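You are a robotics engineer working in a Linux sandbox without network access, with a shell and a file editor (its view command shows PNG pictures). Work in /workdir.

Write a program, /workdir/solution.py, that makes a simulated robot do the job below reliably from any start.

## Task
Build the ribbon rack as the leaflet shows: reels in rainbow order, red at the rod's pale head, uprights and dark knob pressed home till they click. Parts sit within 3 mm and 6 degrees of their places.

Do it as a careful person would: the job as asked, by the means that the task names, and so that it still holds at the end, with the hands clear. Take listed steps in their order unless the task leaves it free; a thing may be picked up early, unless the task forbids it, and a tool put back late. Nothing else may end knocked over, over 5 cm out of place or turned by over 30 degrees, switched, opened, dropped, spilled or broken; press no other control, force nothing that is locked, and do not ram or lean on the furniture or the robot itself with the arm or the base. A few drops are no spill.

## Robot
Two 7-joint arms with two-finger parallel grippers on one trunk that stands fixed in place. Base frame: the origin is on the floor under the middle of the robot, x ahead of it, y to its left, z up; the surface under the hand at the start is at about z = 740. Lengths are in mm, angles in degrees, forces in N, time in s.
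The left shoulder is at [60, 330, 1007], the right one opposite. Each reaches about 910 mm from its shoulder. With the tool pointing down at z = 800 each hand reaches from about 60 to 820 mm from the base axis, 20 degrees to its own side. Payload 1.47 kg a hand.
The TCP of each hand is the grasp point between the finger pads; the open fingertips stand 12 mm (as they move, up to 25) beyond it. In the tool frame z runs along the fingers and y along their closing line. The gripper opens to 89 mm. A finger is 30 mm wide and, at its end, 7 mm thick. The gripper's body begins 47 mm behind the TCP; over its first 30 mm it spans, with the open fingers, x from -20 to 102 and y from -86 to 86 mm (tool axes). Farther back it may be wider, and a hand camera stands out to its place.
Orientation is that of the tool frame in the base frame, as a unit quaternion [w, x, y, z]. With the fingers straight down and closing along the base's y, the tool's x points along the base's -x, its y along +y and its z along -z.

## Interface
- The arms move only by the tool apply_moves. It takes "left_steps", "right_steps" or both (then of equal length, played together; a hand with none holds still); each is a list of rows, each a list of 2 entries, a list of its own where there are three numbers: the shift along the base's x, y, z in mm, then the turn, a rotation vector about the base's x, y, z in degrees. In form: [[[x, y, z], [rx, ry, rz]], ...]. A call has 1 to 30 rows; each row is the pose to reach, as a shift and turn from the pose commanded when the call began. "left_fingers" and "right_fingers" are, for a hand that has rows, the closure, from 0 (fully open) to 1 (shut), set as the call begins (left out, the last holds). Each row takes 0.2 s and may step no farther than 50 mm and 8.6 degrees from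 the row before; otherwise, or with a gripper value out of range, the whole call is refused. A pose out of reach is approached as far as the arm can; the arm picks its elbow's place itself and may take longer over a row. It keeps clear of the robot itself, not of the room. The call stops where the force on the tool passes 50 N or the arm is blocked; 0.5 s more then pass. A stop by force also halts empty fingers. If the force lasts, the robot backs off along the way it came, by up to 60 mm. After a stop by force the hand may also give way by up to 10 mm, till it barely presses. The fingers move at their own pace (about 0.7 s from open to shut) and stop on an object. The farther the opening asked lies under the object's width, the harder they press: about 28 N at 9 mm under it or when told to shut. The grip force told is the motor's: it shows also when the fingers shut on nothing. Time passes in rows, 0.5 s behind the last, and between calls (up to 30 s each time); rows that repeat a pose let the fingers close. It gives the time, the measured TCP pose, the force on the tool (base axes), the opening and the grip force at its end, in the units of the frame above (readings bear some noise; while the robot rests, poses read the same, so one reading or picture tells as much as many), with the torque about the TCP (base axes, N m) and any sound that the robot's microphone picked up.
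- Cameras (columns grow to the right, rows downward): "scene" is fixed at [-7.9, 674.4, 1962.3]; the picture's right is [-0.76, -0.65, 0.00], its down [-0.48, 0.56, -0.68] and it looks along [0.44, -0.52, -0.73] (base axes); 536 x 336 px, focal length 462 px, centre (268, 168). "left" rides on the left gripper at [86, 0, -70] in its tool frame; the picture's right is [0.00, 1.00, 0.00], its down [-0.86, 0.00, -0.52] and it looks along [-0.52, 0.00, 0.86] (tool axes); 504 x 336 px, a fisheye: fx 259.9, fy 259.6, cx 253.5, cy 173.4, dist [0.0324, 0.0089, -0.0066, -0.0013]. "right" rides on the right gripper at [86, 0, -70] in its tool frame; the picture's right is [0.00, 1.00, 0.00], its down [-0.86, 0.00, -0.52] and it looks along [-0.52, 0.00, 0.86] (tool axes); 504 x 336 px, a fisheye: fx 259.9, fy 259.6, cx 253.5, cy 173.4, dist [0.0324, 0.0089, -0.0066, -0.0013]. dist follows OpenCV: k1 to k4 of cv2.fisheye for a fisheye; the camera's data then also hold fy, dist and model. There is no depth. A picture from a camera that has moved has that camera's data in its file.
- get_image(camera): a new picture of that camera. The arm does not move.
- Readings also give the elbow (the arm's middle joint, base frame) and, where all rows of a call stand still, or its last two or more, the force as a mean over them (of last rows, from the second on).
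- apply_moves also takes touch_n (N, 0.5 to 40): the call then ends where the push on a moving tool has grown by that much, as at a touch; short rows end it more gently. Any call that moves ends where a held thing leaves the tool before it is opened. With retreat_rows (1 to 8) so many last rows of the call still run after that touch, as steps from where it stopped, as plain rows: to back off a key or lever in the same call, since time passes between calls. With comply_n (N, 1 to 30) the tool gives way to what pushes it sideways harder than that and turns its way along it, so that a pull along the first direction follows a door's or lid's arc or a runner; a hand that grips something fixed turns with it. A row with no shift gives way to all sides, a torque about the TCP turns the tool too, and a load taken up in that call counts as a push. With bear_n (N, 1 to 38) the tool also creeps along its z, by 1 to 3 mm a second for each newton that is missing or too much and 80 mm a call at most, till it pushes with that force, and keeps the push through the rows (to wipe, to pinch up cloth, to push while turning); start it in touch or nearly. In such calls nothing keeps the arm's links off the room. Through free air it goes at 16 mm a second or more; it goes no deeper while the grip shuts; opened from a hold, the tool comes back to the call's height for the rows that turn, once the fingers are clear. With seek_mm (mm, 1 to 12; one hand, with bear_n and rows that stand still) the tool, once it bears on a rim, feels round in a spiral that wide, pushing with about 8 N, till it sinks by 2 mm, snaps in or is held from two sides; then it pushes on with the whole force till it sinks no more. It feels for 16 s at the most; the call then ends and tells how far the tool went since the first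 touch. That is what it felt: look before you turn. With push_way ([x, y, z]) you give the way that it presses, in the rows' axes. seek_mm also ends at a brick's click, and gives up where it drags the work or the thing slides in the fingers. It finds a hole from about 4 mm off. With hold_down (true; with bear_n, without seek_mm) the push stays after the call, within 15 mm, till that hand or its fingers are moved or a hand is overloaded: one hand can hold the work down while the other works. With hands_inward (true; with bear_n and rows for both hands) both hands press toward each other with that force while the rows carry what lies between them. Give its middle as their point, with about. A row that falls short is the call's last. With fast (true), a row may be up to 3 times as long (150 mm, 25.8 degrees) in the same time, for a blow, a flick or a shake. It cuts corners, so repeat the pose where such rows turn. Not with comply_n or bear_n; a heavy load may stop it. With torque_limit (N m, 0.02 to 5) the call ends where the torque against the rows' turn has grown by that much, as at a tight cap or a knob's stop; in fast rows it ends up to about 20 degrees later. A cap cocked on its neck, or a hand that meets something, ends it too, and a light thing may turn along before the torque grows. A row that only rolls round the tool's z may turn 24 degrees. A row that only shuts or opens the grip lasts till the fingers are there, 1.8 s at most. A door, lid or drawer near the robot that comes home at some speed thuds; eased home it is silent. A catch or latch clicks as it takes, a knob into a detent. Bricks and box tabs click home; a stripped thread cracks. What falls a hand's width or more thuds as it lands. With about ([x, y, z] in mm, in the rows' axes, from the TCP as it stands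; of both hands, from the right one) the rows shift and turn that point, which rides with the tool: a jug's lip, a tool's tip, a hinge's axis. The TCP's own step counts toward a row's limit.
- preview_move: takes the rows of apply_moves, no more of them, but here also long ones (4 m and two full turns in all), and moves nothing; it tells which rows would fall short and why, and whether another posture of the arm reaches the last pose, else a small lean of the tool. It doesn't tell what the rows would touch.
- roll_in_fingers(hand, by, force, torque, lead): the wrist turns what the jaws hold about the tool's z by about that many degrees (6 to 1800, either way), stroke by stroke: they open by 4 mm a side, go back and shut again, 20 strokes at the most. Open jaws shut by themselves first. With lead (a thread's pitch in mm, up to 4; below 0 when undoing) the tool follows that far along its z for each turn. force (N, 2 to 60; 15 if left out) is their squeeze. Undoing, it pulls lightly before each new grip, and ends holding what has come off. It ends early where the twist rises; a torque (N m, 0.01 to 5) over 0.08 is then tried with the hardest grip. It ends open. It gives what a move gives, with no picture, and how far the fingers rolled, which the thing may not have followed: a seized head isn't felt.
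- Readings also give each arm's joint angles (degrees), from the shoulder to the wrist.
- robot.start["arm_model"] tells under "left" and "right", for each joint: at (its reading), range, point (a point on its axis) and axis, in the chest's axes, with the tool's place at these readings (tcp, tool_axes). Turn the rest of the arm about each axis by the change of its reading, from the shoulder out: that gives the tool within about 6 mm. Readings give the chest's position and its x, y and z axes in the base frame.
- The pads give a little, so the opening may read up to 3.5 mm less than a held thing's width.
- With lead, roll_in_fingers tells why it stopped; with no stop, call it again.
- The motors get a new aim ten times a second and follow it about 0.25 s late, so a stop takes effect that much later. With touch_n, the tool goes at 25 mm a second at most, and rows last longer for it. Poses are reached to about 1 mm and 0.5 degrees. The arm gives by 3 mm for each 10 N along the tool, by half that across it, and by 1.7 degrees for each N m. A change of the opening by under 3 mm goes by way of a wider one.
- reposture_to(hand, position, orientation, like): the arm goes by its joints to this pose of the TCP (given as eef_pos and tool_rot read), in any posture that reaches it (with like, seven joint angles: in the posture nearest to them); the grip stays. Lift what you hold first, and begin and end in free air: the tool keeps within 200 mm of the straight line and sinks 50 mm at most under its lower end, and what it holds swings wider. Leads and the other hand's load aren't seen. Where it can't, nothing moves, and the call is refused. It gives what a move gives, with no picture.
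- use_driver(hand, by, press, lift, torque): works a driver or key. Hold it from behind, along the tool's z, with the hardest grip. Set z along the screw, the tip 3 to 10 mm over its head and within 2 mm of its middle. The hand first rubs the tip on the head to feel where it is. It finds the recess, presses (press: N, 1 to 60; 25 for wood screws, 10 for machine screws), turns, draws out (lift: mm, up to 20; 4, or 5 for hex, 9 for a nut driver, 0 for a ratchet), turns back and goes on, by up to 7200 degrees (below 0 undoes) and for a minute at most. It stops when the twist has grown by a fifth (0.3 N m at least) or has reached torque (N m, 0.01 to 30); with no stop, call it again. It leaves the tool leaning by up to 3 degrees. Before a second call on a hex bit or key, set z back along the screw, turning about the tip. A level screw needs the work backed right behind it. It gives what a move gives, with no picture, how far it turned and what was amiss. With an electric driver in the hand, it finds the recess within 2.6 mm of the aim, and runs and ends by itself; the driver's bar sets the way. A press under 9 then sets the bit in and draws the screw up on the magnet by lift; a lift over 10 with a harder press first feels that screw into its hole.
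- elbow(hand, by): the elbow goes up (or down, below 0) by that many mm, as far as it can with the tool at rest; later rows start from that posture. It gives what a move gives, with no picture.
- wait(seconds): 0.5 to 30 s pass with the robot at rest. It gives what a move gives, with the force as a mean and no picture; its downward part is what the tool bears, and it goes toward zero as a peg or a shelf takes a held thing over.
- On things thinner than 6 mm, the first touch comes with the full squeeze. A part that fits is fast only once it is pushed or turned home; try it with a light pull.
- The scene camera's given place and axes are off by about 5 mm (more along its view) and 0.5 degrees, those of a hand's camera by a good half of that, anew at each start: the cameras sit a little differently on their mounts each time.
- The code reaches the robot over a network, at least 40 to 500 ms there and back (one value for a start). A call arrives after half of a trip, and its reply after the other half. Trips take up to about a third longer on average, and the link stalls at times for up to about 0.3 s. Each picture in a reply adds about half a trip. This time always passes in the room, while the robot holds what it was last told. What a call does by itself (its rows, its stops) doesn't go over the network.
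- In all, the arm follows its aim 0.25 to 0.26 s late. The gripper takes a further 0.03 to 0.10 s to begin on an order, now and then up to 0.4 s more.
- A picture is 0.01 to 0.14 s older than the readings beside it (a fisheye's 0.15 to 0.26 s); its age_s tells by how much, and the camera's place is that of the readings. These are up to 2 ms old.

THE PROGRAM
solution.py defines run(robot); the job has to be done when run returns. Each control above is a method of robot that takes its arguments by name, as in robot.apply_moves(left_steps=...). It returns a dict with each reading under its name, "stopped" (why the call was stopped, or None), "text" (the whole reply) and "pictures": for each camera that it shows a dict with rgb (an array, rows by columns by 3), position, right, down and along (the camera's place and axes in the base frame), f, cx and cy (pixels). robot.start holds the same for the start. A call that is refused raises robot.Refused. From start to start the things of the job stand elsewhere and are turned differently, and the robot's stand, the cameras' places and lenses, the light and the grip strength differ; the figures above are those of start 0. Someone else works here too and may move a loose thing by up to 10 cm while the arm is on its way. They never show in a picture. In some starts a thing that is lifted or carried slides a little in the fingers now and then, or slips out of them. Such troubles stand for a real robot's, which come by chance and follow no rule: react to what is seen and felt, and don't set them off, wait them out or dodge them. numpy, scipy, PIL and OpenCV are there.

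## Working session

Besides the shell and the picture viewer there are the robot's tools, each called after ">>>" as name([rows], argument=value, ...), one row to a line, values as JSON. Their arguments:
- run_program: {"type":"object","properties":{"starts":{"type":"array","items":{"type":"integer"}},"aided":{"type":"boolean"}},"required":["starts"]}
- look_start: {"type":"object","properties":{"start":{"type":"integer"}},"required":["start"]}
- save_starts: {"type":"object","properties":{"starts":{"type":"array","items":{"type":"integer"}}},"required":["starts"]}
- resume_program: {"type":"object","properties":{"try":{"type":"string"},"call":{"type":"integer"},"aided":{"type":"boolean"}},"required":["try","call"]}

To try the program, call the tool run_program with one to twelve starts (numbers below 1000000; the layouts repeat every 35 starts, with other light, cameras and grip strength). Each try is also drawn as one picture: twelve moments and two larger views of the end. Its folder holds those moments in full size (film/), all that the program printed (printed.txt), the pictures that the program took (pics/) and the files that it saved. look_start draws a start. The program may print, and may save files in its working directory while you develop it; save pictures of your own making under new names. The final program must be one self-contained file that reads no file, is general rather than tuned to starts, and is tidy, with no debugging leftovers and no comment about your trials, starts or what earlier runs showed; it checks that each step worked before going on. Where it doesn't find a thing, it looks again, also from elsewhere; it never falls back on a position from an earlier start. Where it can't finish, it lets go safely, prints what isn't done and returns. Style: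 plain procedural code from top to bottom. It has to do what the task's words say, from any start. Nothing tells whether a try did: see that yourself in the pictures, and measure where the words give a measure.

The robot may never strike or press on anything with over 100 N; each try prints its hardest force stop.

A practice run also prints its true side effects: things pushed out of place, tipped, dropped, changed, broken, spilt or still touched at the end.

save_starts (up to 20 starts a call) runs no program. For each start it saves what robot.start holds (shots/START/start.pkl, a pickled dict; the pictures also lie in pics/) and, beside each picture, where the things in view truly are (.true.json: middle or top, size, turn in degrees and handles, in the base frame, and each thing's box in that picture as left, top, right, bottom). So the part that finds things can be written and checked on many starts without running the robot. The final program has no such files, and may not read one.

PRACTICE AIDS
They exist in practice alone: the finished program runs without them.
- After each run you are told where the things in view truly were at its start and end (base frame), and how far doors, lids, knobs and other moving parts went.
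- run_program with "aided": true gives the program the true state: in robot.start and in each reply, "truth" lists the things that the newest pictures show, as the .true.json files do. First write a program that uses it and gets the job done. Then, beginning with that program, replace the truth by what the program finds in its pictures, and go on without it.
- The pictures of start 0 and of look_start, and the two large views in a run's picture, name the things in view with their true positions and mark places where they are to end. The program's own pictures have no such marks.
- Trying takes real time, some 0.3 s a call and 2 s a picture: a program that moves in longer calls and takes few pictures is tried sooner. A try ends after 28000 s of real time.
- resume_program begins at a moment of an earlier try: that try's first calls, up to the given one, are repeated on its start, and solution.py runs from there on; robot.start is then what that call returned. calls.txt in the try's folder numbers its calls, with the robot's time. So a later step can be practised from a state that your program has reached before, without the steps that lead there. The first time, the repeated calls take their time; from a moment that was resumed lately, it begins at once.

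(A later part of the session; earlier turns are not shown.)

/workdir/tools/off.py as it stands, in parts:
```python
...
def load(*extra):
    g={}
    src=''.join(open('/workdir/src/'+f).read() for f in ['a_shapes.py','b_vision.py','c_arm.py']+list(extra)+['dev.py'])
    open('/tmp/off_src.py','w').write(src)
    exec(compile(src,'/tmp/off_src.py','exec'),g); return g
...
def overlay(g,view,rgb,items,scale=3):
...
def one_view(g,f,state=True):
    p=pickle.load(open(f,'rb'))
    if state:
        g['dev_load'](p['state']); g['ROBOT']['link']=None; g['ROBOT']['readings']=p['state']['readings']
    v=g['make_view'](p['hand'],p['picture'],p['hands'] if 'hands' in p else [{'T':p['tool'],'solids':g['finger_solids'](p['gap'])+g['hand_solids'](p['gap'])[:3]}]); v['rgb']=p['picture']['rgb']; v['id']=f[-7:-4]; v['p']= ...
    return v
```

>>> run_program(starts=[4,6,7,11,13,14,15,17,18,29], aided=true)

```text
start 4: the program ran to its end; ended at 641 s after 364 calls; force stops 0; side effects: none; picture: runs/018_start4/film.png
truly, at the start (base frame, mm): ribbon rack base middle [672.0, 29.0, 769.0], turned 75.0 degrees; ribbon rod middle [552.0, 261.0, 774.0], turned 0.0 degrees; red ribbon reel middle [576.0, -270.0, 761.0], turned 125.0 degrees; orange ribbon reel middle [538.0, 10.0, 761.0], turned -90.0 degrees; yellow ribbon reel middle [722.0, -161.0, 761.0], turned -111.0 degrees; green ribbon reel middle [484.0, -164.0, 761.0], turned 57.0 degrees; blue ribbon reel middle [728.0, -250.0, 761.0], turned -90.0 degrees; purple ribbon reel middle [628.0, -140.0, 761.0], turned -90.0 degrees; walnut upright middle [723.0, 328.0, 790.0], turned -90.0 degrees; walnut upright middle [723.0, 272.0, 790.0], turned -90.0 degrees; walnut end knob middle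 [449.0, -20.0, 749.0], turned -89.0 degrees; rod cradle middle [553.0, 270.0, 762.0], turned -90.0 degrees; grey project board middle [623.0, 50.0, 744.0], turned -90.0 degrees; upright holder middle [723.0, 300.0, 758.0], turned -90.0 degrees
truly, at the end (base frame, mm): ribbon rack base middle [677.0, 35.0, 769.0], turned 75.0 degrees; ribbon rod middle [678.0, 38.0, 808.0], turned -15.0 degrees; red ribbon reel middle [694.0, 99.0, 808.0], turned -15.0 degrees; orange ribbon reel middle [687.0, 72.0, 808.0], turned 165.0 degrees; yellow ribbon reel middle [680.0, 47.0, 808.0], turned 165.0 degrees; green ribbon reel middle [674.0, 23.0, 808.0], turned -15.0 degrees; blue ribbon reel middle [667.0, -3.0, 808.0], turned 165.0 degrees; purple ribbon reel middle [660.0, -29.0, 808.0], turned 165.0 degrees; walnut upright middle [699.0, 117.0, 792.0], turned -105.0 degrees; walnut upright middle [655.0, -47.0, 792.0], turned -105.0 degrees; walnut end knob middle [651.0, -63.0, 808.0], turned 165.0 degrees; rod cradle middle [553.0, 270.0, 762.0], turned -90.0 degrees; pink baby t-shirt middle [677.0, -446.0, 773.0]
The ribbon rack is built.

start 6: the program ran to its end; ended at 568 s after 353 calls; force stops 0; side effects: none; picture: runs/018_start6/film.png
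truly, at the start (base frame, mm): ribbon rack base middle [663.0, 50.0, 769.0], turned -90.0 degrees; ribbon rod middle [552.0, 261.0, 774.0], turned 0.0 degrees; red ribbon reel middle [618.0, -296.0, 761.0], turned -76.0 degrees; orange ribbon reel middle [470.0, -1.0, 761.0], turned -77.0 degrees; yellow ribbon reel middle [703.0, -178.0, 761.0], turned 87.0 degrees; green ribbon reel middle [457.0, -201.0, 760.0], turned -142.0 degrees; blue ribbon reel middle [801.0, -351.0, 752.0], turned -102.0 degrees; purple ribbon reel middle [628.0, -140.0, 761.0], turned -90.0 degrees; walnut upright middle [723.0, 328.0, 790.0], turned -90.0 degrees; walnut upright middle [723.0, 272.0, 790.0], turned -90.0 degrees; walnut end knob middle [398.0, -28.0, 749.0], turned -96.0 degrees; rod cradle middle [553.0, 270.0, 762.0], turned -90.0 degrees; grey project board middle [623.0, 50.0, 744.0], turned -90.0 degrees; upright holder middle [723.0, 300.0, 758.0], turned -90.0 degrees
truly, at the end (base frame, mm): ribbon rack base middle [665.0, 55.0, 769.0], turned -89.0 degrees; ribbon rod middle [665.0, 60.0, 808.0], turned 1.0 degrees; red ribbon reel middle [665.0, 121.0, 808.0], turned -179.0 degrees; orange ribbon reel middle [665.0, 96.0, 808.0], turned -179.0 degrees; yellow ribbon reel middle [665.0, 68.0, 808.0], turned 1.0 degrees; green ribbon reel middle [665.0, 43.0, 808.0], turned 1.0 degrees; blue ribbon reel middle [666.0, 18.0, 808.0], turned -179.0 degrees; purple ribbon reel middle [666.0, -10.0, 808.0], turned -179.0 degrees; walnut upright middle [664.0, 140.0, 792.0], turned -89.0 degrees; walnut upright middle [666.0, -30.0, 792.0], turned -90.0 degrees; walnut end knob middle [666.0, -45.0, 808.0], turned -179.0 degrees; rod cradle middle [552.0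, 270.0, 762.0], turned -90.0 degrees; pink baby t-shirt middle [677.0, -446.0, 773.0]
The ribbon rack is built.

start 7: the program ran to its end; ended at 590 s after 365 calls; force stops 0; side effects: none; picture: runs/018_start7/film.png
truly, at the start (base frame, mm): ribbon rack base middle [731.0, 65.0, 769.0], turned -91.0 degrees; ribbon rod middle [552.0, 261.0, 774.0], turned 0.0 degrees; red ribbon reel middle [597.0, -274.0, 761.0], turned -27.0 degrees; orange ribbon reel middle [472.0, -11.0, 761.0], turned -110.0 degrees; yellow ribbon reel middle [723.0, -127.0, 761.0], turned -76.0 degrees; green ribbon reel middle [492.0, -207.0, 761.0], turned -46.0 degrees; blue ribbon reel middle [776.0, -258.0, 761.0], turned -146.0 degrees; purple ribbon reel middle [628.0, -140.0, 761.0], turned -90.0 degrees; walnut upright middle [723.0, 328.0, 790.0], turned -90.0 degrees; walnut upright middle [723.0, 272.0, 790.0], turned -90.0 degrees; walnut end knob middle [429.0, -135.0, 749.0], turned 6.0 degrees; rod cradle middle [553.0, 270.0, 762.0], turned -90.0 degrees; grey project board middle [623.0, 50.0, 744.0], turned -90.0 degrees; upright holder middle [723.0, 300.0, 758.0], turned -90.0 degrees
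truly, at the end (base frame, mm): ribbon rack base middle [733.0, 67.0, 769.0], turned -91.0 degrees; ribbon rod middle [733.0, 70.0, 808.0], turned -1.0 degrees; red ribbon reel middle [734.0, 133.0, 808.0], turned -1.0 degrees; orange ribbon reel middle [733.0, 108.0, 808.0], turned 179.0 degrees; yellow ribbon reel middle [733.0, 80.0, 808.0], turned 179.0 degrees; green ribbon reel middle [732.0, 55.0, 808.0], turned -1.0 degrees; blue ribbon reel middle [732.0, 28.0, 808.0], turned 179.0 degrees; purple ribbon reel middle [732.0, 3.0, 808.0], turned 179.0 degrees; walnut upright middle [734.0, 152.0, 792.0], turned -91.0 degrees; walnut upright middle [731.0, -18.0, 792.0], turned -91.0 degrees; walnut end knob middle [731.0, -34.0, 808.0], turned -1.0 degrees; rod cradle middle [551.0, 270.0, 762.0], turned -90.0 degrees; pink baby t-shirt middle [677.0, -446.0, 773.0]
Trouble with the rod: the rod is not where it was
The ribbon rack is built.

start 11: the program ran to its end; ended at 552 s after 356 calls; force stops 0; side effects: none; picture: runs/018_start11/film.png
truly, at the start (base frame, mm): ribbon rack base middle [690.0, 78.0, 769.0], turned 92.0 degrees; ribbon rod middle [552.0, 261.0, 774.0], turned 0.0 degrees; red ribbon reel middle [634.0, -241.0, 761.0], turned -130.0 degrees; orange ribbon reel middle [571.0, 35.0, 761.0], turned 148.0 degrees; yellow ribbon reel middle [723.0, -150.0, 761.0], turned -90.0 degrees; green ribbon reel middle [528.0, -211.0, 761.0], turned -106.0 degrees; blue ribbon reel middle [847.0, -269.0, 752.0], turned -73.0 degrees; purple ribbon reel middle [628.0, -140.0, 761.0], turned -90.0 degrees; walnut upright middle [723.0, 328.0, 790.0], turned -90.0 degrees; walnut upright middle [723.0, 272.0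, 790.0], turned -90.0 degrees; walnut end knob middle [500.0, -71.0, 758.0], turned -157.0 degrees; yellow baby t-shirt middle [676.0, 555.0, 772.0]; pink baby t-shirt middle [677.0, -446.0, 773.0]; grey project board middle [623.0, 50.0, 744.0], turned -90.0 degrees
truly, at the end (base frame, mm): ribbon rack base middle [692.0, 85.0, 769.0], turned 92.0 degrees; ribbon rod middle [692.0, 88.0, 808.0], turned 2.0 degrees; red ribbon reel middle [690.0, 151.0, 808.0], turned -178.0 degrees; orange ribbon reel middle [691.0, 124.0, 808.0], turned 5.0 degrees; yellow ribbon reel middle [692.0, 99.0, 808.0], turned -178.0 degrees; green ribbon reel middle [693.0, 71.0, 808.0], turned -178.0 degrees; blue ribbon reel middle [694.0, 46.0, 808.0], turned -178.0 degrees; purple ribbon reel middle [695.0, 21.0, 808.0], turned -178.0 degrees; walnut upright middle [689.0, 170.0, 792.0], turned -88.0 degrees; walnut upright middle [695.0, 0.0, 792.0], turned -88.0 degrees; walnut end knob middle [696.0, -16.0, 808.0], turned -178.0 degrees; rod cradle middle [552.0, 270.0, 762.0], turned -90.0 degrees; pink baby t-shirt middle [677.0, -446.0, 773.0]
The ribbon rack is built.

start 13: the program ran to its end; ended at 664 s after 369 calls; force stops 0; side effects: none; picture: runs/018_start13/film.png
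truly, at the start (base frame, mm): ribbon rack base middle [671.0, 88.0, 769.0], turned 71.0 degrees; ribbon rod middle [552.0, 261.0, 774.0], turned 0.0 degrees; red ribbon reel middle [663.0, -317.0, 760.0], turned -2.0 degrees; orange ribbon reel middle [454.0, 32.0, 759.0], turned -74.0 degrees; yellow ribbon reel middle [744.0, -124.0, 761.0], turned 152.0 degrees; green ribbon reel middle [528.0, -218.0, 761.0], turned 86.0 degrees; blue ribbon reel middle [751.0, -254.0, 761.0], turned 129.0 degrees; purple ribbon reel middle [628.0, -140.0, 761.0], turned -90.0 degrees; walnut upright middle [723.0, 328.0, 790.0], turned -90.0 degrees; walnut upright middle [723.0, 272.0, 790.0], turned -90.0 degrees; walnut end knob middle [503.0, -95.0, 758.0], turned -145.0 degrees; rod cradle middle [553.0, 270.0, 762.0], turned -90.0 degrees; grey project board middle [623.0, 50.0, 744.0], turned -90.0 degrees; upright holder middle [723.0, 300.0, 758.0], turned -90.0 degrees; pink baby t-shirt middle [677.0, -446.0, 773.0]
truly, at the end (base frame, mm): ribbon rack base middle [676.0, 94.0, 769.0], turned 72.0 degrees; ribbon rod middle [677.0, 97.0, 808.0], turned -18.0 degrees; red ribbon reel middle [697.0, 156.0, 808.0], turned -18.0 degrees; orange ribbon reel middle [689.0, 132.0, 808.0], turned -18.0 degrees; yellow ribbon reel middle [680.0, 106.0, 808.0], turned 162.0 degrees; green ribbon reel middle [673.0, 82.0, 808.0], turned -18.0 degrees; blue ribbon reel middle [664.0, 55.0, 808.0], turned 162.0 degrees; purple ribbon reel middle [656.0, 31.0, 808.0], turned 162.0 degrees; walnut upright middle [703.0, 174.0, 792.0], turned -108.0 degrees; walnut upright middle [650.0, 13.0, 792.0], turned -108.0 degrees; walnut end knob middle [645.0, -2.0, 808.0],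 turned 162.0 degrees; rod cradle middle [553.0, 270.0, 762.0], turned -90.0 degrees; pink baby t-shirt middle [677.0, -446.0, 773.0]
The ribbon rack is built.

start 14: the program ran to its end; ended at 671 s after 352 calls; force stops 0; side effects: none; picture: runs/018_start14/film.png
truly, at the start (base frame, mm): ribbon rack base middle [578.0, 73.0, 769.0], turned 169.0 degrees; ribbon rod middle [552.0, 261.0, 774.0], turned 0.0 degrees; red ribbon reel middle [587.0, -255.0, 761.0], turned 62.0 degrees; orange ribbon reel middle [451.0, -58.0, 759.0], turned -171.0 degrees; yellow ribbon reel middle [722.0, -125.0, 761.0], turned 79.0 degrees; green ribbon reel middle [488.0, -200.0, 761.0], turned 140.0 degrees; blue ribbon reel middle [684.0, -255.0, 761.0], turned -114.0 degrees; purple ribbon reel middle [628.0, -140.0, 761.0], turned -90.0 degrees; walnut upright middle [723.0, 328.0, 790.0], turned -90.0 degrees; walnut upright middle [723.0, 272.0, 790.0], turned -90.0 degrees; walnut end knob middle [561.0, -101.0, 758.0], turned -122.0 degrees; yellow baby t-shirt middle [676.0, 555.0, 772.0]
truly, at the end (base frame, mm): ribbon rack base middle [646.0, 51.0, 769.0], turned 91.0 degrees; ribbon rod middle [645.0, 55.0, 808.0], turned 1.0 degrees; red ribbon reel middle [645.0, 116.0, 808.0], turned 0.0 degrees; orange ribbon reel middle [645.0, 90.0, 808.0], turned 1.0 degrees; yellow ribbon reel middle [645.0, 65.0, 808.0], turned 1.0 degrees; green ribbon reel middle [646.0, 37.0, 808.0], turned -179.0 degrees; blue ribbon reel middle [646.0, 12.0, 808.0], turned -179.0 degrees; purple ribbon reel middle [646.0, -13.0, 808.0], turned -179.0 degrees; walnut upright middle [645.0, 136.0, 792.0], turned -90.0 degrees; walnut upright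 middle [646.0, -34.0, 792.0], turned -90.0 degrees; walnut end knob middle [646.0, -50.0, 808.0], turned -179.0 degrees; rod cradle middle [552.0, 270.0, 762.0], turned -90.0 degrees; pink baby t-shirt middle [677.0, -446.0, 773.0]
The ribbon rack is built.

start 15: the program ran to its end; ended at 640 s after 391 calls; force stops 0; side effects: none; picture: runs/018_start15/film.png
truly, at the start (base frame, mm): ribbon rack base middle [663.0, 50.0, 769.0], turned -90.0 degrees; ribbon rod middle [552.0, 261.0, 774.0], turned 0.0 degrees; red ribbon reel middle [619.0, -328.0, 758.0], turned -37.0 degrees; orange ribbon reel middle [434.0, 47.0, 752.0], turned -71.0 degrees; yellow ribbon reel middle [723.0, -150.0, 761.0], turned -90.0 degrees; green ribbon reel middle [521.0, -205.0, 761.0], turned -2.0 degrees; blue ribbon reel middle [892.0, -208.0, 752.0], turned -51.0 degrees; purple ribbon reel middle [606.0, -147.0, 761.0], turned -122.0 degrees; walnut upright middle [723.0, 328.0, 790.0], turned -90.0 degrees; walnut upright middle [723.0, 272.0, 790.0], turned -90.0 degrees; walnut end knob middle [551.0, -51.0, 758.0], turned 178.0 degrees; pink baby t-shirt middle [677.0, -446.0, 773.0]; rod cradle middle [553.0, 270.0, 762.0], turned -90.0 degrees; grey project board middle [623.0, 50.0, 744.0], turned -90.0 degrees
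truly, at the end (base frame, mm): ribbon rack base middle [666.0, 55.0, 769.0], turned -90.0 degrees; ribbon rod middle [666.0, 59.0, 808.0], turned 0.0 degrees; red ribbon reel middle [666.0, 121.0, 808.0], turned 0.0 degrees; orange ribbon reel middle [666.0, 95.0, 808.0], turned 180.0 degrees; yellow ribbon reel middle [666.0, 68.0, 808.0], turned 180.0 degrees; green ribbon reel middle [666.0, 43.0, 808.0], turned 0.0 degrees; blue ribbon reel middle [666.0, 16.0, 808.0], turned 180.0 degrees; purple ribbon reel middle [666.0, -9.0, 808.0], turned 180.0 degrees; walnut upright middle [666.0, 140.0, 792.0], turned -90.0 degrees; walnut upright middle [666.0, -30.0, 792.0], turned -90.0 degrees; walnut end knob middle [666.0, -45.0, 808.0], turned 180.0 degrees; rod cradle middle [553.0, 270.0, 762.0], turned -90.0 degrees; pink baby t-shirt middle [677.0, -446.0, 773.0]
Trouble with the base: the rod is not at its place
The ribbon rack is built.

start 17: the program ran to its end; ended at 728 s after 421 calls; force stops 0; side effects: none; picture: runs/018_start17/film.png
truly, at the start (base frame, mm): ribbon rack base middle [654.0, 2.0, 769.0], turned 180.0 degrees; ribbon rod middle [552.0, 261.0, 774.0], turned 0.0 degrees; red ribbon reel middle [604.0, -278.0, 761.0], turned 126.0 degrees; orange ribbon reel middle [451.0, -105.0, 759.0], turned -60.0 degrees; yellow ribbon reel middle [743.0, -170.0, 761.0], turned 25.0 degrees; green ribbon reel middle [511.0, -206.0, 761.0], turned -72.0 degrees; blue ribbon reel middle [760.0, -250.0, 761.0], turned -179.0 degrees; purple ribbon reel middle [600.0, -170.0, 761.0], turned -135.0 degrees; walnut upright middle [723.0, 328.0, 790.0], turned -90.0 degrees; walnut upright middle [723.0, 272.0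, 790.0], turned -90.0 degrees; walnut end knob middle [538.0, -80.0, 758.0], turned -90.0 degrees; rod cradle middle [553.0, 270.0, 762.0], turned -90.0 degrees; grey project board middle [623.0, 50.0, 744.0], turned -90.0 degrees; upright holder middle [723.0, 300.0, 758.0], turned -90.0 degrees; pink baby t-shirt middle [677.0, -446.0, 773.0]
truly, at the end (base frame, mm): ribbon rack base middle [644.0, 51.0, 769.0], turned 91.0 degrees; ribbon rod middle [644.0, 55.0, 808.0], turned 1.0 degrees; red ribbon reel middle [643.0, 117.0, 808.0], turned 1.0 degrees; orange ribbon reel middle [643.0, 91.0, 808.0], turned 1.0 degrees; yellow ribbon reel middle [644.0, 65.0, 808.0], turned 1.0 degrees; green ribbon reel middle [644.0, 40.0, 808.0], turned -179.0 degrees; blue ribbon reel middle [645.0, 11.0, 808.0], turned -179.0 degrees; purple ribbon reel middle [645.0, -15.0, 808.0], turned -179.0 degrees; walnut upright middle [643.0, 136.0, 792.0], turned -90.0 degrees; walnut upright middle [645.0, -34.0, 792.0], turned -89.0 degrees; walnut end knob middle [645.0, -49.0, 808.0], turned -179.0 degrees; rod cradle middle [552.0, 270.0, 762.0], turned -90.0 degrees; pink baby t-shirt middle [677.0, -446.0, 773.0]
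Trouble with the base: the base is not where it was
Trouble with the purple: the purple reel did not go down into the trough
Trouble with the purple: the purple reel did not go down into the trough
The ribbon rack is built.

start 18: the program ran to its end; ended at 603 s after 342 calls; force stops 0; side effects: none; picture: runs/018_start18/film.png
truly, at the start (base frame, mm): ribbon rack base middle [688.0, 208.0, 769.0], turned 103.0 degrees; ribbon rod middle [552.0, 361.0, 774.0], turned 0.0 degrees; red ribbon reel middle [605.0, -233.0, 757.0], turned -62.0 degrees; orange ribbon reel middle [442.0, 66.0, 758.0], turned 16.0 degrees; yellow ribbon reel middle [724.0, -75.0, 761.0], turned 75.0 degrees; green ribbon reel middle [525.0, -97.0, 761.0], turned -173.0 degrees; blue ribbon reel middle [730.0, -222.0, 759.0], turned 65.0 degrees; purple ribbon reel middle [639.0, -17.0, 761.0], turned 99.0 degrees; walnut upright middle [723.0, 428.0, 790.0], turned -90.0 degrees; walnut upright middle [723.0, 372.0, 790.0], turned -90.0 degrees; walnut end knob middle [538.0, 20.0, 758.0], turned -90.0 degrees; rod cradle middle [553.0, 370.0, 762.0], turned -90.0 degrees; pink baby t-shirt middle [677.0, -346.0, 773.0]; grey project board middle [623.0, 150.0, 744.0], turned -90.0 degrees
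truly, at the end (base frame, mm): ribbon rack base middle [668.0, 175.0, 769.0], turned 91.0 degrees; ribbon rod middle [668.0, 179.0, 808.0], turned 1.0 degrees; red ribbon reel middle [667.0, 240.0, 808.0], turned 1.0 degrees; orange ribbon reel middle [667.0, 215.0, 808.0], turned 1.0 degrees; yellow ribbon reel middle [668.0, 190.0, 808.0], turned 1.0 degrees; green ribbon reel middle [668.0, 161.0, 808.0], turned -179.0 degrees; blue ribbon reel middle [668.0, 136.0, 808.0], turned 1.0 degrees; purple ribbon reel middle [668.0, 111.0, 808.0], turned 1.0 degrees; walnut upright middle [667.0, 260.0, 792.0], turned -89.0 degrees; walnut upright middle [668.0, 90.0, 792.0], turned -90.0 degrees; walnut end knob middle [669.0, 75.0, 808.0], turned -179.0 degrees; rod cradle middle [553.0, 370.0, 762.0], turned -90.0 degrees; pink baby t-shirt middle [677.0, -346.0, 773.0]; grey project board middle [623.0, 150.0, 744.0], turned -90.0 degrees
The ribbon rack is built.

start 29: the program ran to its end; ended at 637 s after 376 calls; force stops 0; side effects: none; picture: runs/018_start29/film.png
truly, at the start (base frame, mm): ribbon rack base middle [678.0, 194.0, 769.0], turned -112.0 degrees; ribbon rod middle [552.0, 361.0, 774.0], turned 0.0 degrees; red ribbon reel middle [558.0, -231.0, 758.0], turned -98.0 degrees; orange ribbon reel middle [538.0, 110.0, 761.0], turned -90.0 degrees; yellow ribbon reel middle [723.0, -50.0, 761.0], turned -90.0 degrees; green ribbon reel middle [516.0, -49.0, 761.0], turned -8.0 degrees; blue ribbon reel middle [697.0, -180.0, 761.0], turned 106.0 degrees; purple ribbon reel middle [601.0, -76.0, 761.0], turned -168.0 degrees; walnut upright middle [723.0, 428.0, 790.0], turned -90.0 degrees; walnut upright middle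 [723.0, 372.0, 790.0], turned -90.0 degrees; walnut end knob middle [475.0, 75.0, 758.0], turned 139.0 degrees; grey project board middle [623.0, 150.0, 744.0], turned -90.0 degrees; pink baby t-shirt middle [677.0, -347.0, 773.0]; yellow baby t-shirt middle [676.0, 654.0, 772.0]; rod cradle middle [553.0, 370.0, 762.0], turned -90.0 degrees
truly, at the end (base frame, mm): ribbon rack base middle [680.0, 196.0, 769.0], turned -111.0 degrees; ribbon rod middle [681.0, 199.0, 808.0], turned -21.0 degrees; red ribbon reel middle [703.0, 255.0, 808.0], turned -21.0 degrees; orange ribbon reel middle [694.0, 232.0, 808.0], turned 159.0 degrees; yellow ribbon reel middle [685.0, 209.0, 808.0], turned 159.0 degrees; green ribbon reel middle [674.0, 182.0, 808.0], turned -21.0 degrees; blue ribbon reel middle [665.0, 159.0, 808.0], turned -21.0 degrees; purple ribbon reel middle [656.0, 136.0, 808.0], turned 159.0 degrees; walnut upright middle [711.0, 275.0, 792.0], turned -111.0 degrees; walnut upright middle [649.0, 117.0, 792.0], turned -111.0 degrees; walnut end knob middle [643.0, 102.0, 808.0], turned -21.0 degrees; rod cradle middle [552.0, 370.0, 762.0], turned -90.0 degrees; pink baby t-shirt middle [677.0, -347.0, 773.0]; grey project board middle [623.0, 150.0, 744.0], turned -90.0 degrees
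Trouble with the base: the rod is not at its place
Trouble with the base: the rod is not at its place
Trouble with the base: the rod is not at its place
Trouble with the base: the rod is not at its place
Trouble with the base: the rod is not at its place
Not done: check_rack (base); the rod is not at its place.
```

```bash
cd /workdir; for s in 4 6 7 11 13 14 15 17 18 29; do echo -n "$s: "; sed -n '/saved s13/,$p' runs/018_start$s/log.txt | grep -E "\] (rod|knob) \[" | awk '{printf "%s %s %s| ", $2,$3,$4}'; grep -c "slid" runs/018_start$s/log.txt; done; echo; grep -B6 -A3 "TROUBLE" runs/018_start7/log.txt | cut -c1-160; echo; grep -B5 -A1 "TROUBLE" runs/018_start17/log.txt | cut -c1-200;  sed -n '/saved s13/,$p' runs/018_start29/log.txt | head -8 | cut -c1-200
```

```text
4: rod [92.52 -0.09| knob [-100.99 -0.03| 4
6: rod [90.3 -0.04| knob [-100.25 0.21| 2
7: rod [92.88 -0.17| knob [-100.97 0.02| 3
11: rod [89.35 -0.31| knob [-101.25 0.03| 2
13: rod [93.61 -0.47| knob [-101.18 -0.14| 3
14: rod [93.34 0.02| knob [-101.11 0.02| 1
15: rod [95.57 -0.25| knob [-100.15 -0.12| rod [93.33 -0.22| knob [-100.36 -0.22| 3
17: rod [93.06 -0.19| knob [-101.26 -0.09| 2
18: rod [94.74 -0.68| knob [-100.88 -0.37| 1
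29: rod [100. -0.11| knob [-101.49 -0.07| rod [99.87 -0.32| knob [-101.35 -0.04| rod [100.15 -0.42| knob [-101.39 -0.08| rod [99.95 -0.36| knob [-101.4 -0.07| rod [100.09 -0.35| knob [-101.33 -0.04| 1

[229] reels [ 64.11  39.2   14.19 -11.76 -37.33] [0.75 0.83 0.76 0.81 0.8 ]
[232] press 8 purple [-63.59  -0.16  59.32] rot[-0.3 -0.  -0.1] F[-4.5 -1.5  8.2] T[0.02 0.06 0.02] gap 56.0
[236] fit purple q 0.83 1 by [-0.09  0.24 -0.16] [ 0.03 -0.   -0.08]
[236] == saved s09
[236] plan rod 8.9 left 10
[240] fit rod q 0.40 1 by [-0.36  0.08 -1.73] [-0.01 -0.    0.3 ]
[240] TROUBLE rod the rod is not where it was
[249] fit holder q 0.86 1 by [ 0.04 -0.74 -0.18] [-0.01 -0.12  0.1 ]
[249] fit cradle q 0.65 1 by [ 2.02 -0.31 -0.36] [ 0.02 -0.04  0.32]
[249] fit knob q 0.67 1 by [-0.29  0.26 -0.75] [ 0.    0.03 -0.  ]

[31] rod [553.8 352.9 774.9] x[0.005, 1.0, 0.0] z[-0.0, 0.0, 1.0]
[31] == saved s00
[31] site 5.723099035967545 [643.2  51.6 748.7] x[-0.001, 1.0, 0.0] z[-0.0, -0.0, 1.0]
[31] plan base 6.2 right 44
[35] fit base q 0.25 1 by [ 2.11 -1.02  0.36] [0.   0.03 0.08]
[35] TROUBLE base the base is not where it was
[43] fit base q 0.24 1 by [1.3  1.74 1.47] [-0.09 -0.15  0.42]
--
[253] closed F[ 0.7  0.9 -1.5] T[-0.02 -0.02  0.01] gap 55.8 [ 0.11 -0.47 -0.02]
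[260] fit base q 0.79 1 by [0.1  0.03 0.2 ] [0.   0.   0.07]
[260] fit purple q 0.79 1 by [ 0.64  2.45 -1.27] [-1.31 -0.01  0.01]
[260] reels [ 65.24  40.36  15.08 -10.85 -37.29] [0.73 0.81 0.79 0.74 0.81]
[263] press 8 purple [-63.46  -1.82 114.19] rot[-0.4 -0.4  0. ] F[ 0.7 -0.3  7.2] T[ 0.18 -0.02 -0.01] gap 55.8
[263] TROUBLE purple the purple reel did not go down into the trough
[268] fit holder q 0.84 1 by [-0.83  0.09  0.15] [-0.03 -0.07  0.13]
--
[268] fit rod q 0.66 1 by [0.49 0.17 0.02] [-0.01 -0.    0.04]
[273] fit base q 0.80 1 by [ 0.24  0.17 -0.01] [ 0.    0.   -0.09]
[273] fit purple q 0.78 1 by [-0.19 -0.49 -0.48] [0.05 0.   0.  ]
[273] reels [ 65.27  40.26  15.04 -10.97 -37.28] [0.76 0.85 0.78 0.75 0.84]
[277] press 8 purple [-63.47  -1.17 113.36] rot[-0.4 -0.6  0.2] F[-0.1 -0.8  8.3] T[0.26 0.02 0.01] gap 55.8
[277] TROUBLE purple the purple reel did not go down into the trough
[283] press 8 purple [-219.29   45.04   11.48] rot[-15.3  89.5  15. ] F[-3.7 -0.8  8.5] T[-0.2  -0.1  -0.06] gap 55.1
[320] == saved s13
[326] fit base q 0.86 1 by [0.03 0.27 0.26] [-0.   -0.    0.16]
[326] fit rod q 0.59 5 by [ 3.31  8.4  -0.02] [-0.06  0.02 -0.01]
[326] rod [100.    -0.11  59.43] rot[-0.   0.1 -0. ]
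[326] reels [ 64.71  39.66  13.41 -13.87 -39.24 -64.74] [0.8  0.83 0.77 0.75 0.85 0.81]
[326] fit upright 1 q 0.70 1 by [-0.36 -0.2  -0.31] [-0.16 -0.05  0.12]
[326] upright 1 [-85.15  -0.06  59.77] rot[-0.1  0.1  0.5]
[326] fit upright 2 q 0.68 1 by [ 0.14 -0.21 -0.07] [-0.07 -0.12 -0.3 ]
```

```bash
cd /workdir; grep -A6 "TROUBLE base" runs/018_start17/log.txt | cut -c1-160 | head -4; grep -A14 "TROUBLE rod" runs/018_start7/log.txt | grep rod| cut -c1-160; python3 - <<'E'
import sys; sys.path.insert(0,'/workdir/tools')
from off import *
import cv2,numpy as np
g=load(); ims=[]
for f,names in (('018_start7/v240',['rod']),('018_start29/v325',['rod']),('018_start17/v259',['purple','blue']),('018_start17/v260',['purple','blue'])):
    v=one_view(g,'runs/%s.pkl'%f); ims.append(overlay(g,v,v['rgb'],[g['WORLD'][n] for n in names],1.6))
cv2.imwrite('v/a.png',np.vstack([np.hstack(ims[:2]),np.hstack(ims[2:])]))
E
```

```text
[35] TROUBLE base the base is not where it was
[43] fit base q 0.24 1 by [1.3  1.74 1.47] [-0.09 -0.15  0.42]
[43] found again base [652.9  61.8 749.6] x[0.998, 0.062, 0.0] z[-0.0, -0.0, 1.0]
[43] fit holder q 0.79 1 by [-0.01 -0.22 -0.33] [-0.05 -0.05  0.05]
[240] TROUBLE rod the rod is not where it was
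[249] fit rod q 0.70 1 by [-2.12 -0.45 -0.32] [ 0.08 -0.    1.24]
[249] plan rod 9.1 left 10
[253] fit rod q 0.72 1 by [-1.08  0.81 -1.25] [-0.   -0.    0.24]
[262] fit rod q 0.80 1 by [-0.21 -1.5   1.54] [-0.24  0.03 -0.35]
[266] fit rod q 0.66 1 by [-0.17  2.18 -0.44] [-0.3   0.01  0.13]
[269] thread rod [232.96  -0.09  59.98] rot[-0.1 -0.2  0.1] F[-0.4  0.7 -0.3] T[-0.01  0.01 -0.05] gap 10.0
[270] thread rod [201.85   0.13  60.06] rot[-0.1 -0.1  0. ] F[-0.1  0.  -0.6] T[ 0.04 -0.02 -0.04] gap 10.0
[271] thread rod [185.74   0.41  60.06] rot[-0.1 -0.1  0. ] F[-0.3  0.4 -0.3] T[ 0.02 -0.01 -0.06] gap 10.0
```

View /workdir/v/a.png

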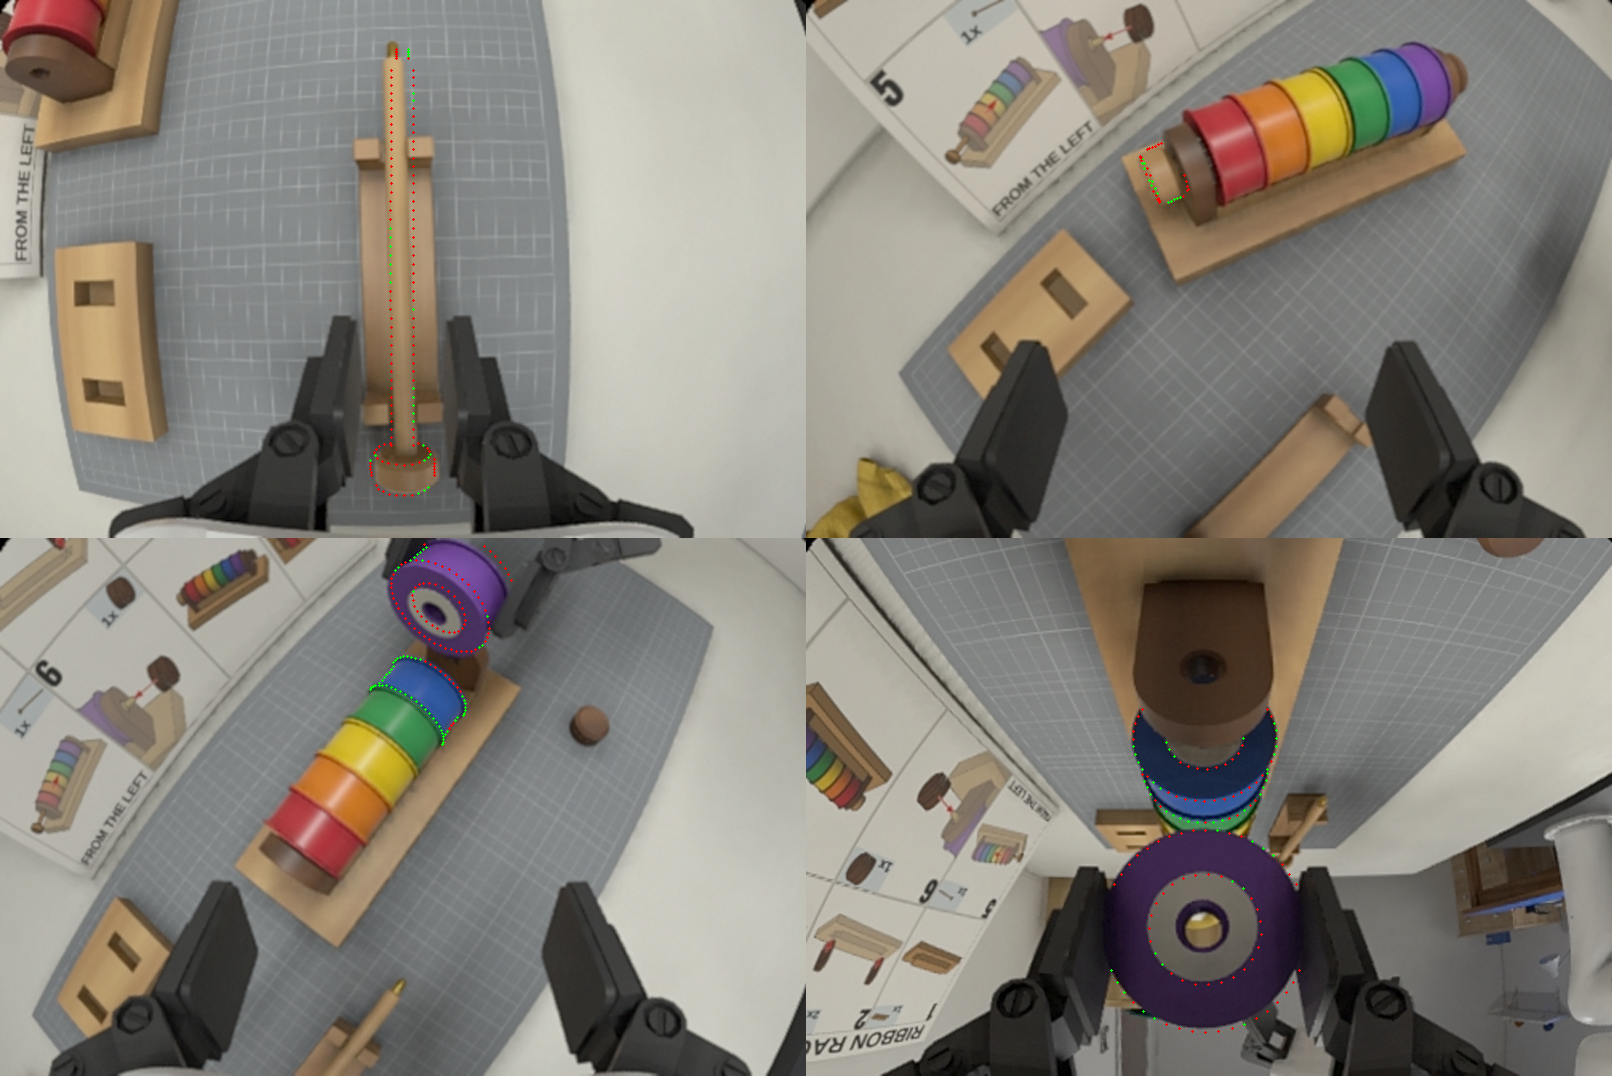

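```bash
cd /workdir; for d in runs/018_* runs/016_start{0,2,3,5,9,10}; do sed -n '/saved s10/,/saved s11/p' $d/log.txt | grep -E "fit rod|rod \[" | awk '{ if ($2=="fit") printf "q%s ",$5; else printf "%s | ",$3}'; sed -n '/saved s11/,/saved s12/p' $d/log.txt | grep -E "since|press|fit knob" | sed 's/.*touch://; s/| stopped.*//; s/rot.*//; s/by .*//' | tr '\n' ' '; echo; done; cat runs/018_*/log.txt | grep -E "since" | grep left | sed 's/.*touch://; s/| stopped.*//' | tr '\n' ' '
```

```text
q0.65 [172.94 | q0.59 [90.37 | [287] fit knob q 0.81 1  [298] fit knob q 0.71 1   [1.6, 7.7, 0.7] | heard: snap  [308] press 14 knob [-93.59  -1.66  59.64]  
q0.72 [171.33 | q0.56 [90.31 | [290] fit knob q 0.85 1  [301] fit knob q 0.68 1   [5.3, 8.4, 0.6] | heard: snap  [314] press 14 knob [-93.21  -2.07  59.61]  
q0.69 [178.83 | q0.58 [90.34 | [296] fit knob q 0.81 1  [307] fit knob q 0.73 1   [1.0, 8.2, 0.5] | heard: snap  [315] press 14 knob [-95.44  -0.83  59.85]  
q0.74 [169.2 | q0.61 [90.35 | [303] fit knob q 0.89 1  [314] fit knob q 0.71 1   [1.5, 7.8, 0.3] | heard: snap  [321] press 14 knob [-95.11  -2.02  59.38]  
q0.79 [177.49 | q0.61 [91.46 | [357] fit knob q 0.83 1  [368] fit knob q 0.75 1   [1.2, 7.5, 1.1] | heard: snap  [375] press 14 knob [-95.14  -1.14  60.62]  
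q0.71 [170.46 | q0.60 [89.98 | [291] fit knob q 0.83 1  [301] fit knob q 0.75 1   [1.7, 8.0, 0.9] | heard: snap  [308] press 14 knob [-95.78  -1.65  60.58]  
q0.73 [178.06 | q0.61 [90.96 | [275] fit knob q 0.81 1  [286] fit knob q 0.64 1   [4.6, 6.9, 0.4] | heard: snap  [293] press 14 knob [-95.32  -1.29  60.06]  
q0.73 [172.47 | q0.55 [90.94 | [278] fit knob q 0.73 1  [290] fit knob q 0.74 1   [4.0, 7.6, 0.5] | heard: snap  [297] press 14 knob [-93.82  -2.29  60.35]  
q0.75 [173.37 | q0.65 [90.69 | [287] fit knob q 0.74 1  [298] fit knob q 0.73 1   [2.2, 7.6, 0.3] | heard: snap  [307] press 14 knob [-95.    -2.17  59.45]  
q0.69 [175.98 | q0.57 [91.55 | [291] fit knob q 0.70 1  [301] fit knob q 0.73 1   [1.0, 5.8, 0.4] | heard: snap  [308] press 14 knob [-97.53  -1.26  59.79]  
q0.70 [172.81 | q0.65 [90.73 | [299] fit knob q 0.84 1  [310] fit knob q 0.73 1   [1.1, 9.4, 0.6] | heard: snap  [318] press 14 knob [-94.57  -1.81  59.56]  
q0.71 [179.21 | q0.60 [92.33 | [398] fit knob q 0.83 1  [409] fit knob q 0.75 1   [0.4, 7.4, 0.8] | heard: snap  [418] press 14 knob [-97.18  -1.14  59.91]  
q0.70 [171.57 | q0.57 [90.71 | [292] fit knob q 0.80 1  [304] fit knob q 0.73 1   [0.8, 9.9, 1.0] | heard: snap  [314] press 14 knob [-94.34  -1.32  59.83]  
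q0.67 [172.76 | q0.61 [91.11 | [380] fit knob q 0.76 1  [390] fit knob q 0.72 1   [0.7, 13.5, 0.8] | heard: snap  [400] press 14 knob [-96.6   -1.05  59.63]  
q0.69 [178.85 | q0.57 [91. | [300] fit knob q 0.76 1  [310] fit knob q 0.71 1   [2.1, 8.5, 0.6] | heard: snap  [317] press 14 knob [-94.85  -2.58  60.11]  
q0.69 [171.15 | q0.59 [90.98 | [295] fit knob q 0.89 1  [306] fit knob q 0.73 1   [1.2, 11.5, 0.4] | heard: snap  [313] press 14 knob [-93.07  -0.94  59.31]  
 [0.5, 0.3, -0.8] | heard: snap   [0.4, -0.2, -0.8] | heard: snap   [0.3, -0.1, -0.9] | heard: snap   [0.4, 0.4, -12.4] | heard: snap   [1.0, 0.5, -0.9] | heard: snap   [1.0, 0.3, -0.9] | heard: snap   [0.3, 0.5, -0.8] | heard: snap   [-0.1, 0.1, -0.9] | heard: snap   [0.1, 0.2, -0.8] | heard: snap   [0.2, 0.3, -0.9] | heard: snap   [0.4, 0.0, -0.9] | heard: snap   [0.1, -0.1, -0.9] | heard: snap   [0.5, 0.0, -0.8] | heard: snap   [0.4, -0.3, -0.8] | heard: snap   [0.6, 0.0, -0.8] | heard: snap   [0.0, -0.5, -0.8] | heard: snap   [0.1, -0.1, -0.8] | heard: snap   [0.3, 0.0, -0.8] | heard: snap   [0.6, 0.2, -0.9] | heard: snap   [0.3, 0.1, -0.7] | heard: snap  
```

```bash
cd /workdir; ls; ls src tools; wc -l src/*.py; cat tools/build.sh; cat tools/ed.py
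```

```text
pics
runs
shots
solution.py
src
start0
tools
v
src:
a_shapes.py
b_vision.py
blob.py
c_arm.py
d_track.py
dev.py
e_grasp.py
f_job.py
g_run.py
t_rod.py
t_survey.py
t_up.py
t_x.py

tools:
blob.py
build.sh
cal0.py
cal1.py
cal2.py
col.py
crop.py
dry.py
dry_dbg.py
ed.py
g.py
kin.py
lib0.py
lib1.py
load_test.py
off.py
reel_colour.py
reel_new.py
reel_test.py
sheet.py
show.py
truth.py
tworld.py
vis0.py
  267 src/a_shapes.py
  356 src/b_vision.py
    2 src/blob.py
  342 src/c_arm.py
  165 src/d_track.py
   48 src/dev.py
  205 src/e_grasp.py
  350 src/f_job.py
   72 src/g_run.py
   31 src/t_rod.py
   20 src/t_survey.py
   35 src/t_up.py
   16 src/t_x.py
 1909 total
#!/bin/bash
# dev build: build.sh [blob.py]
cd /workdir/src; cat a_shapes.py b_vision.py c_arm.py dev.py d_track.py e_grasp.py f_job.py g_run.py "$@" > ../solution.py; python3 -m py_compile ../solution.py; rm -rf ../__pycache__
def sub(p,a,b):
    p='/workdir/src/'+p; s=open(p).read(); assert s.count(a)==1,(p,s.count(a),a); open(p,'w').write(s.replace(a,b))
def func(p,name,new):
    """replace a top-level function"""
    import re
    p='/workdir/src/'+p; s=open(p).read(); m=re.search(r'^def %s\(.*?(?=^\S|\Z)'%name,s,re.S|re.M); assert m,name
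    m2=re.compile(r'\n\n\n(?=\S)|\Z').search(s,m.start())
    open(p,'w').write(s[:m.start()]+new.strip('\n')+(s[m2.start():] if m2.group() else '\n'))
```

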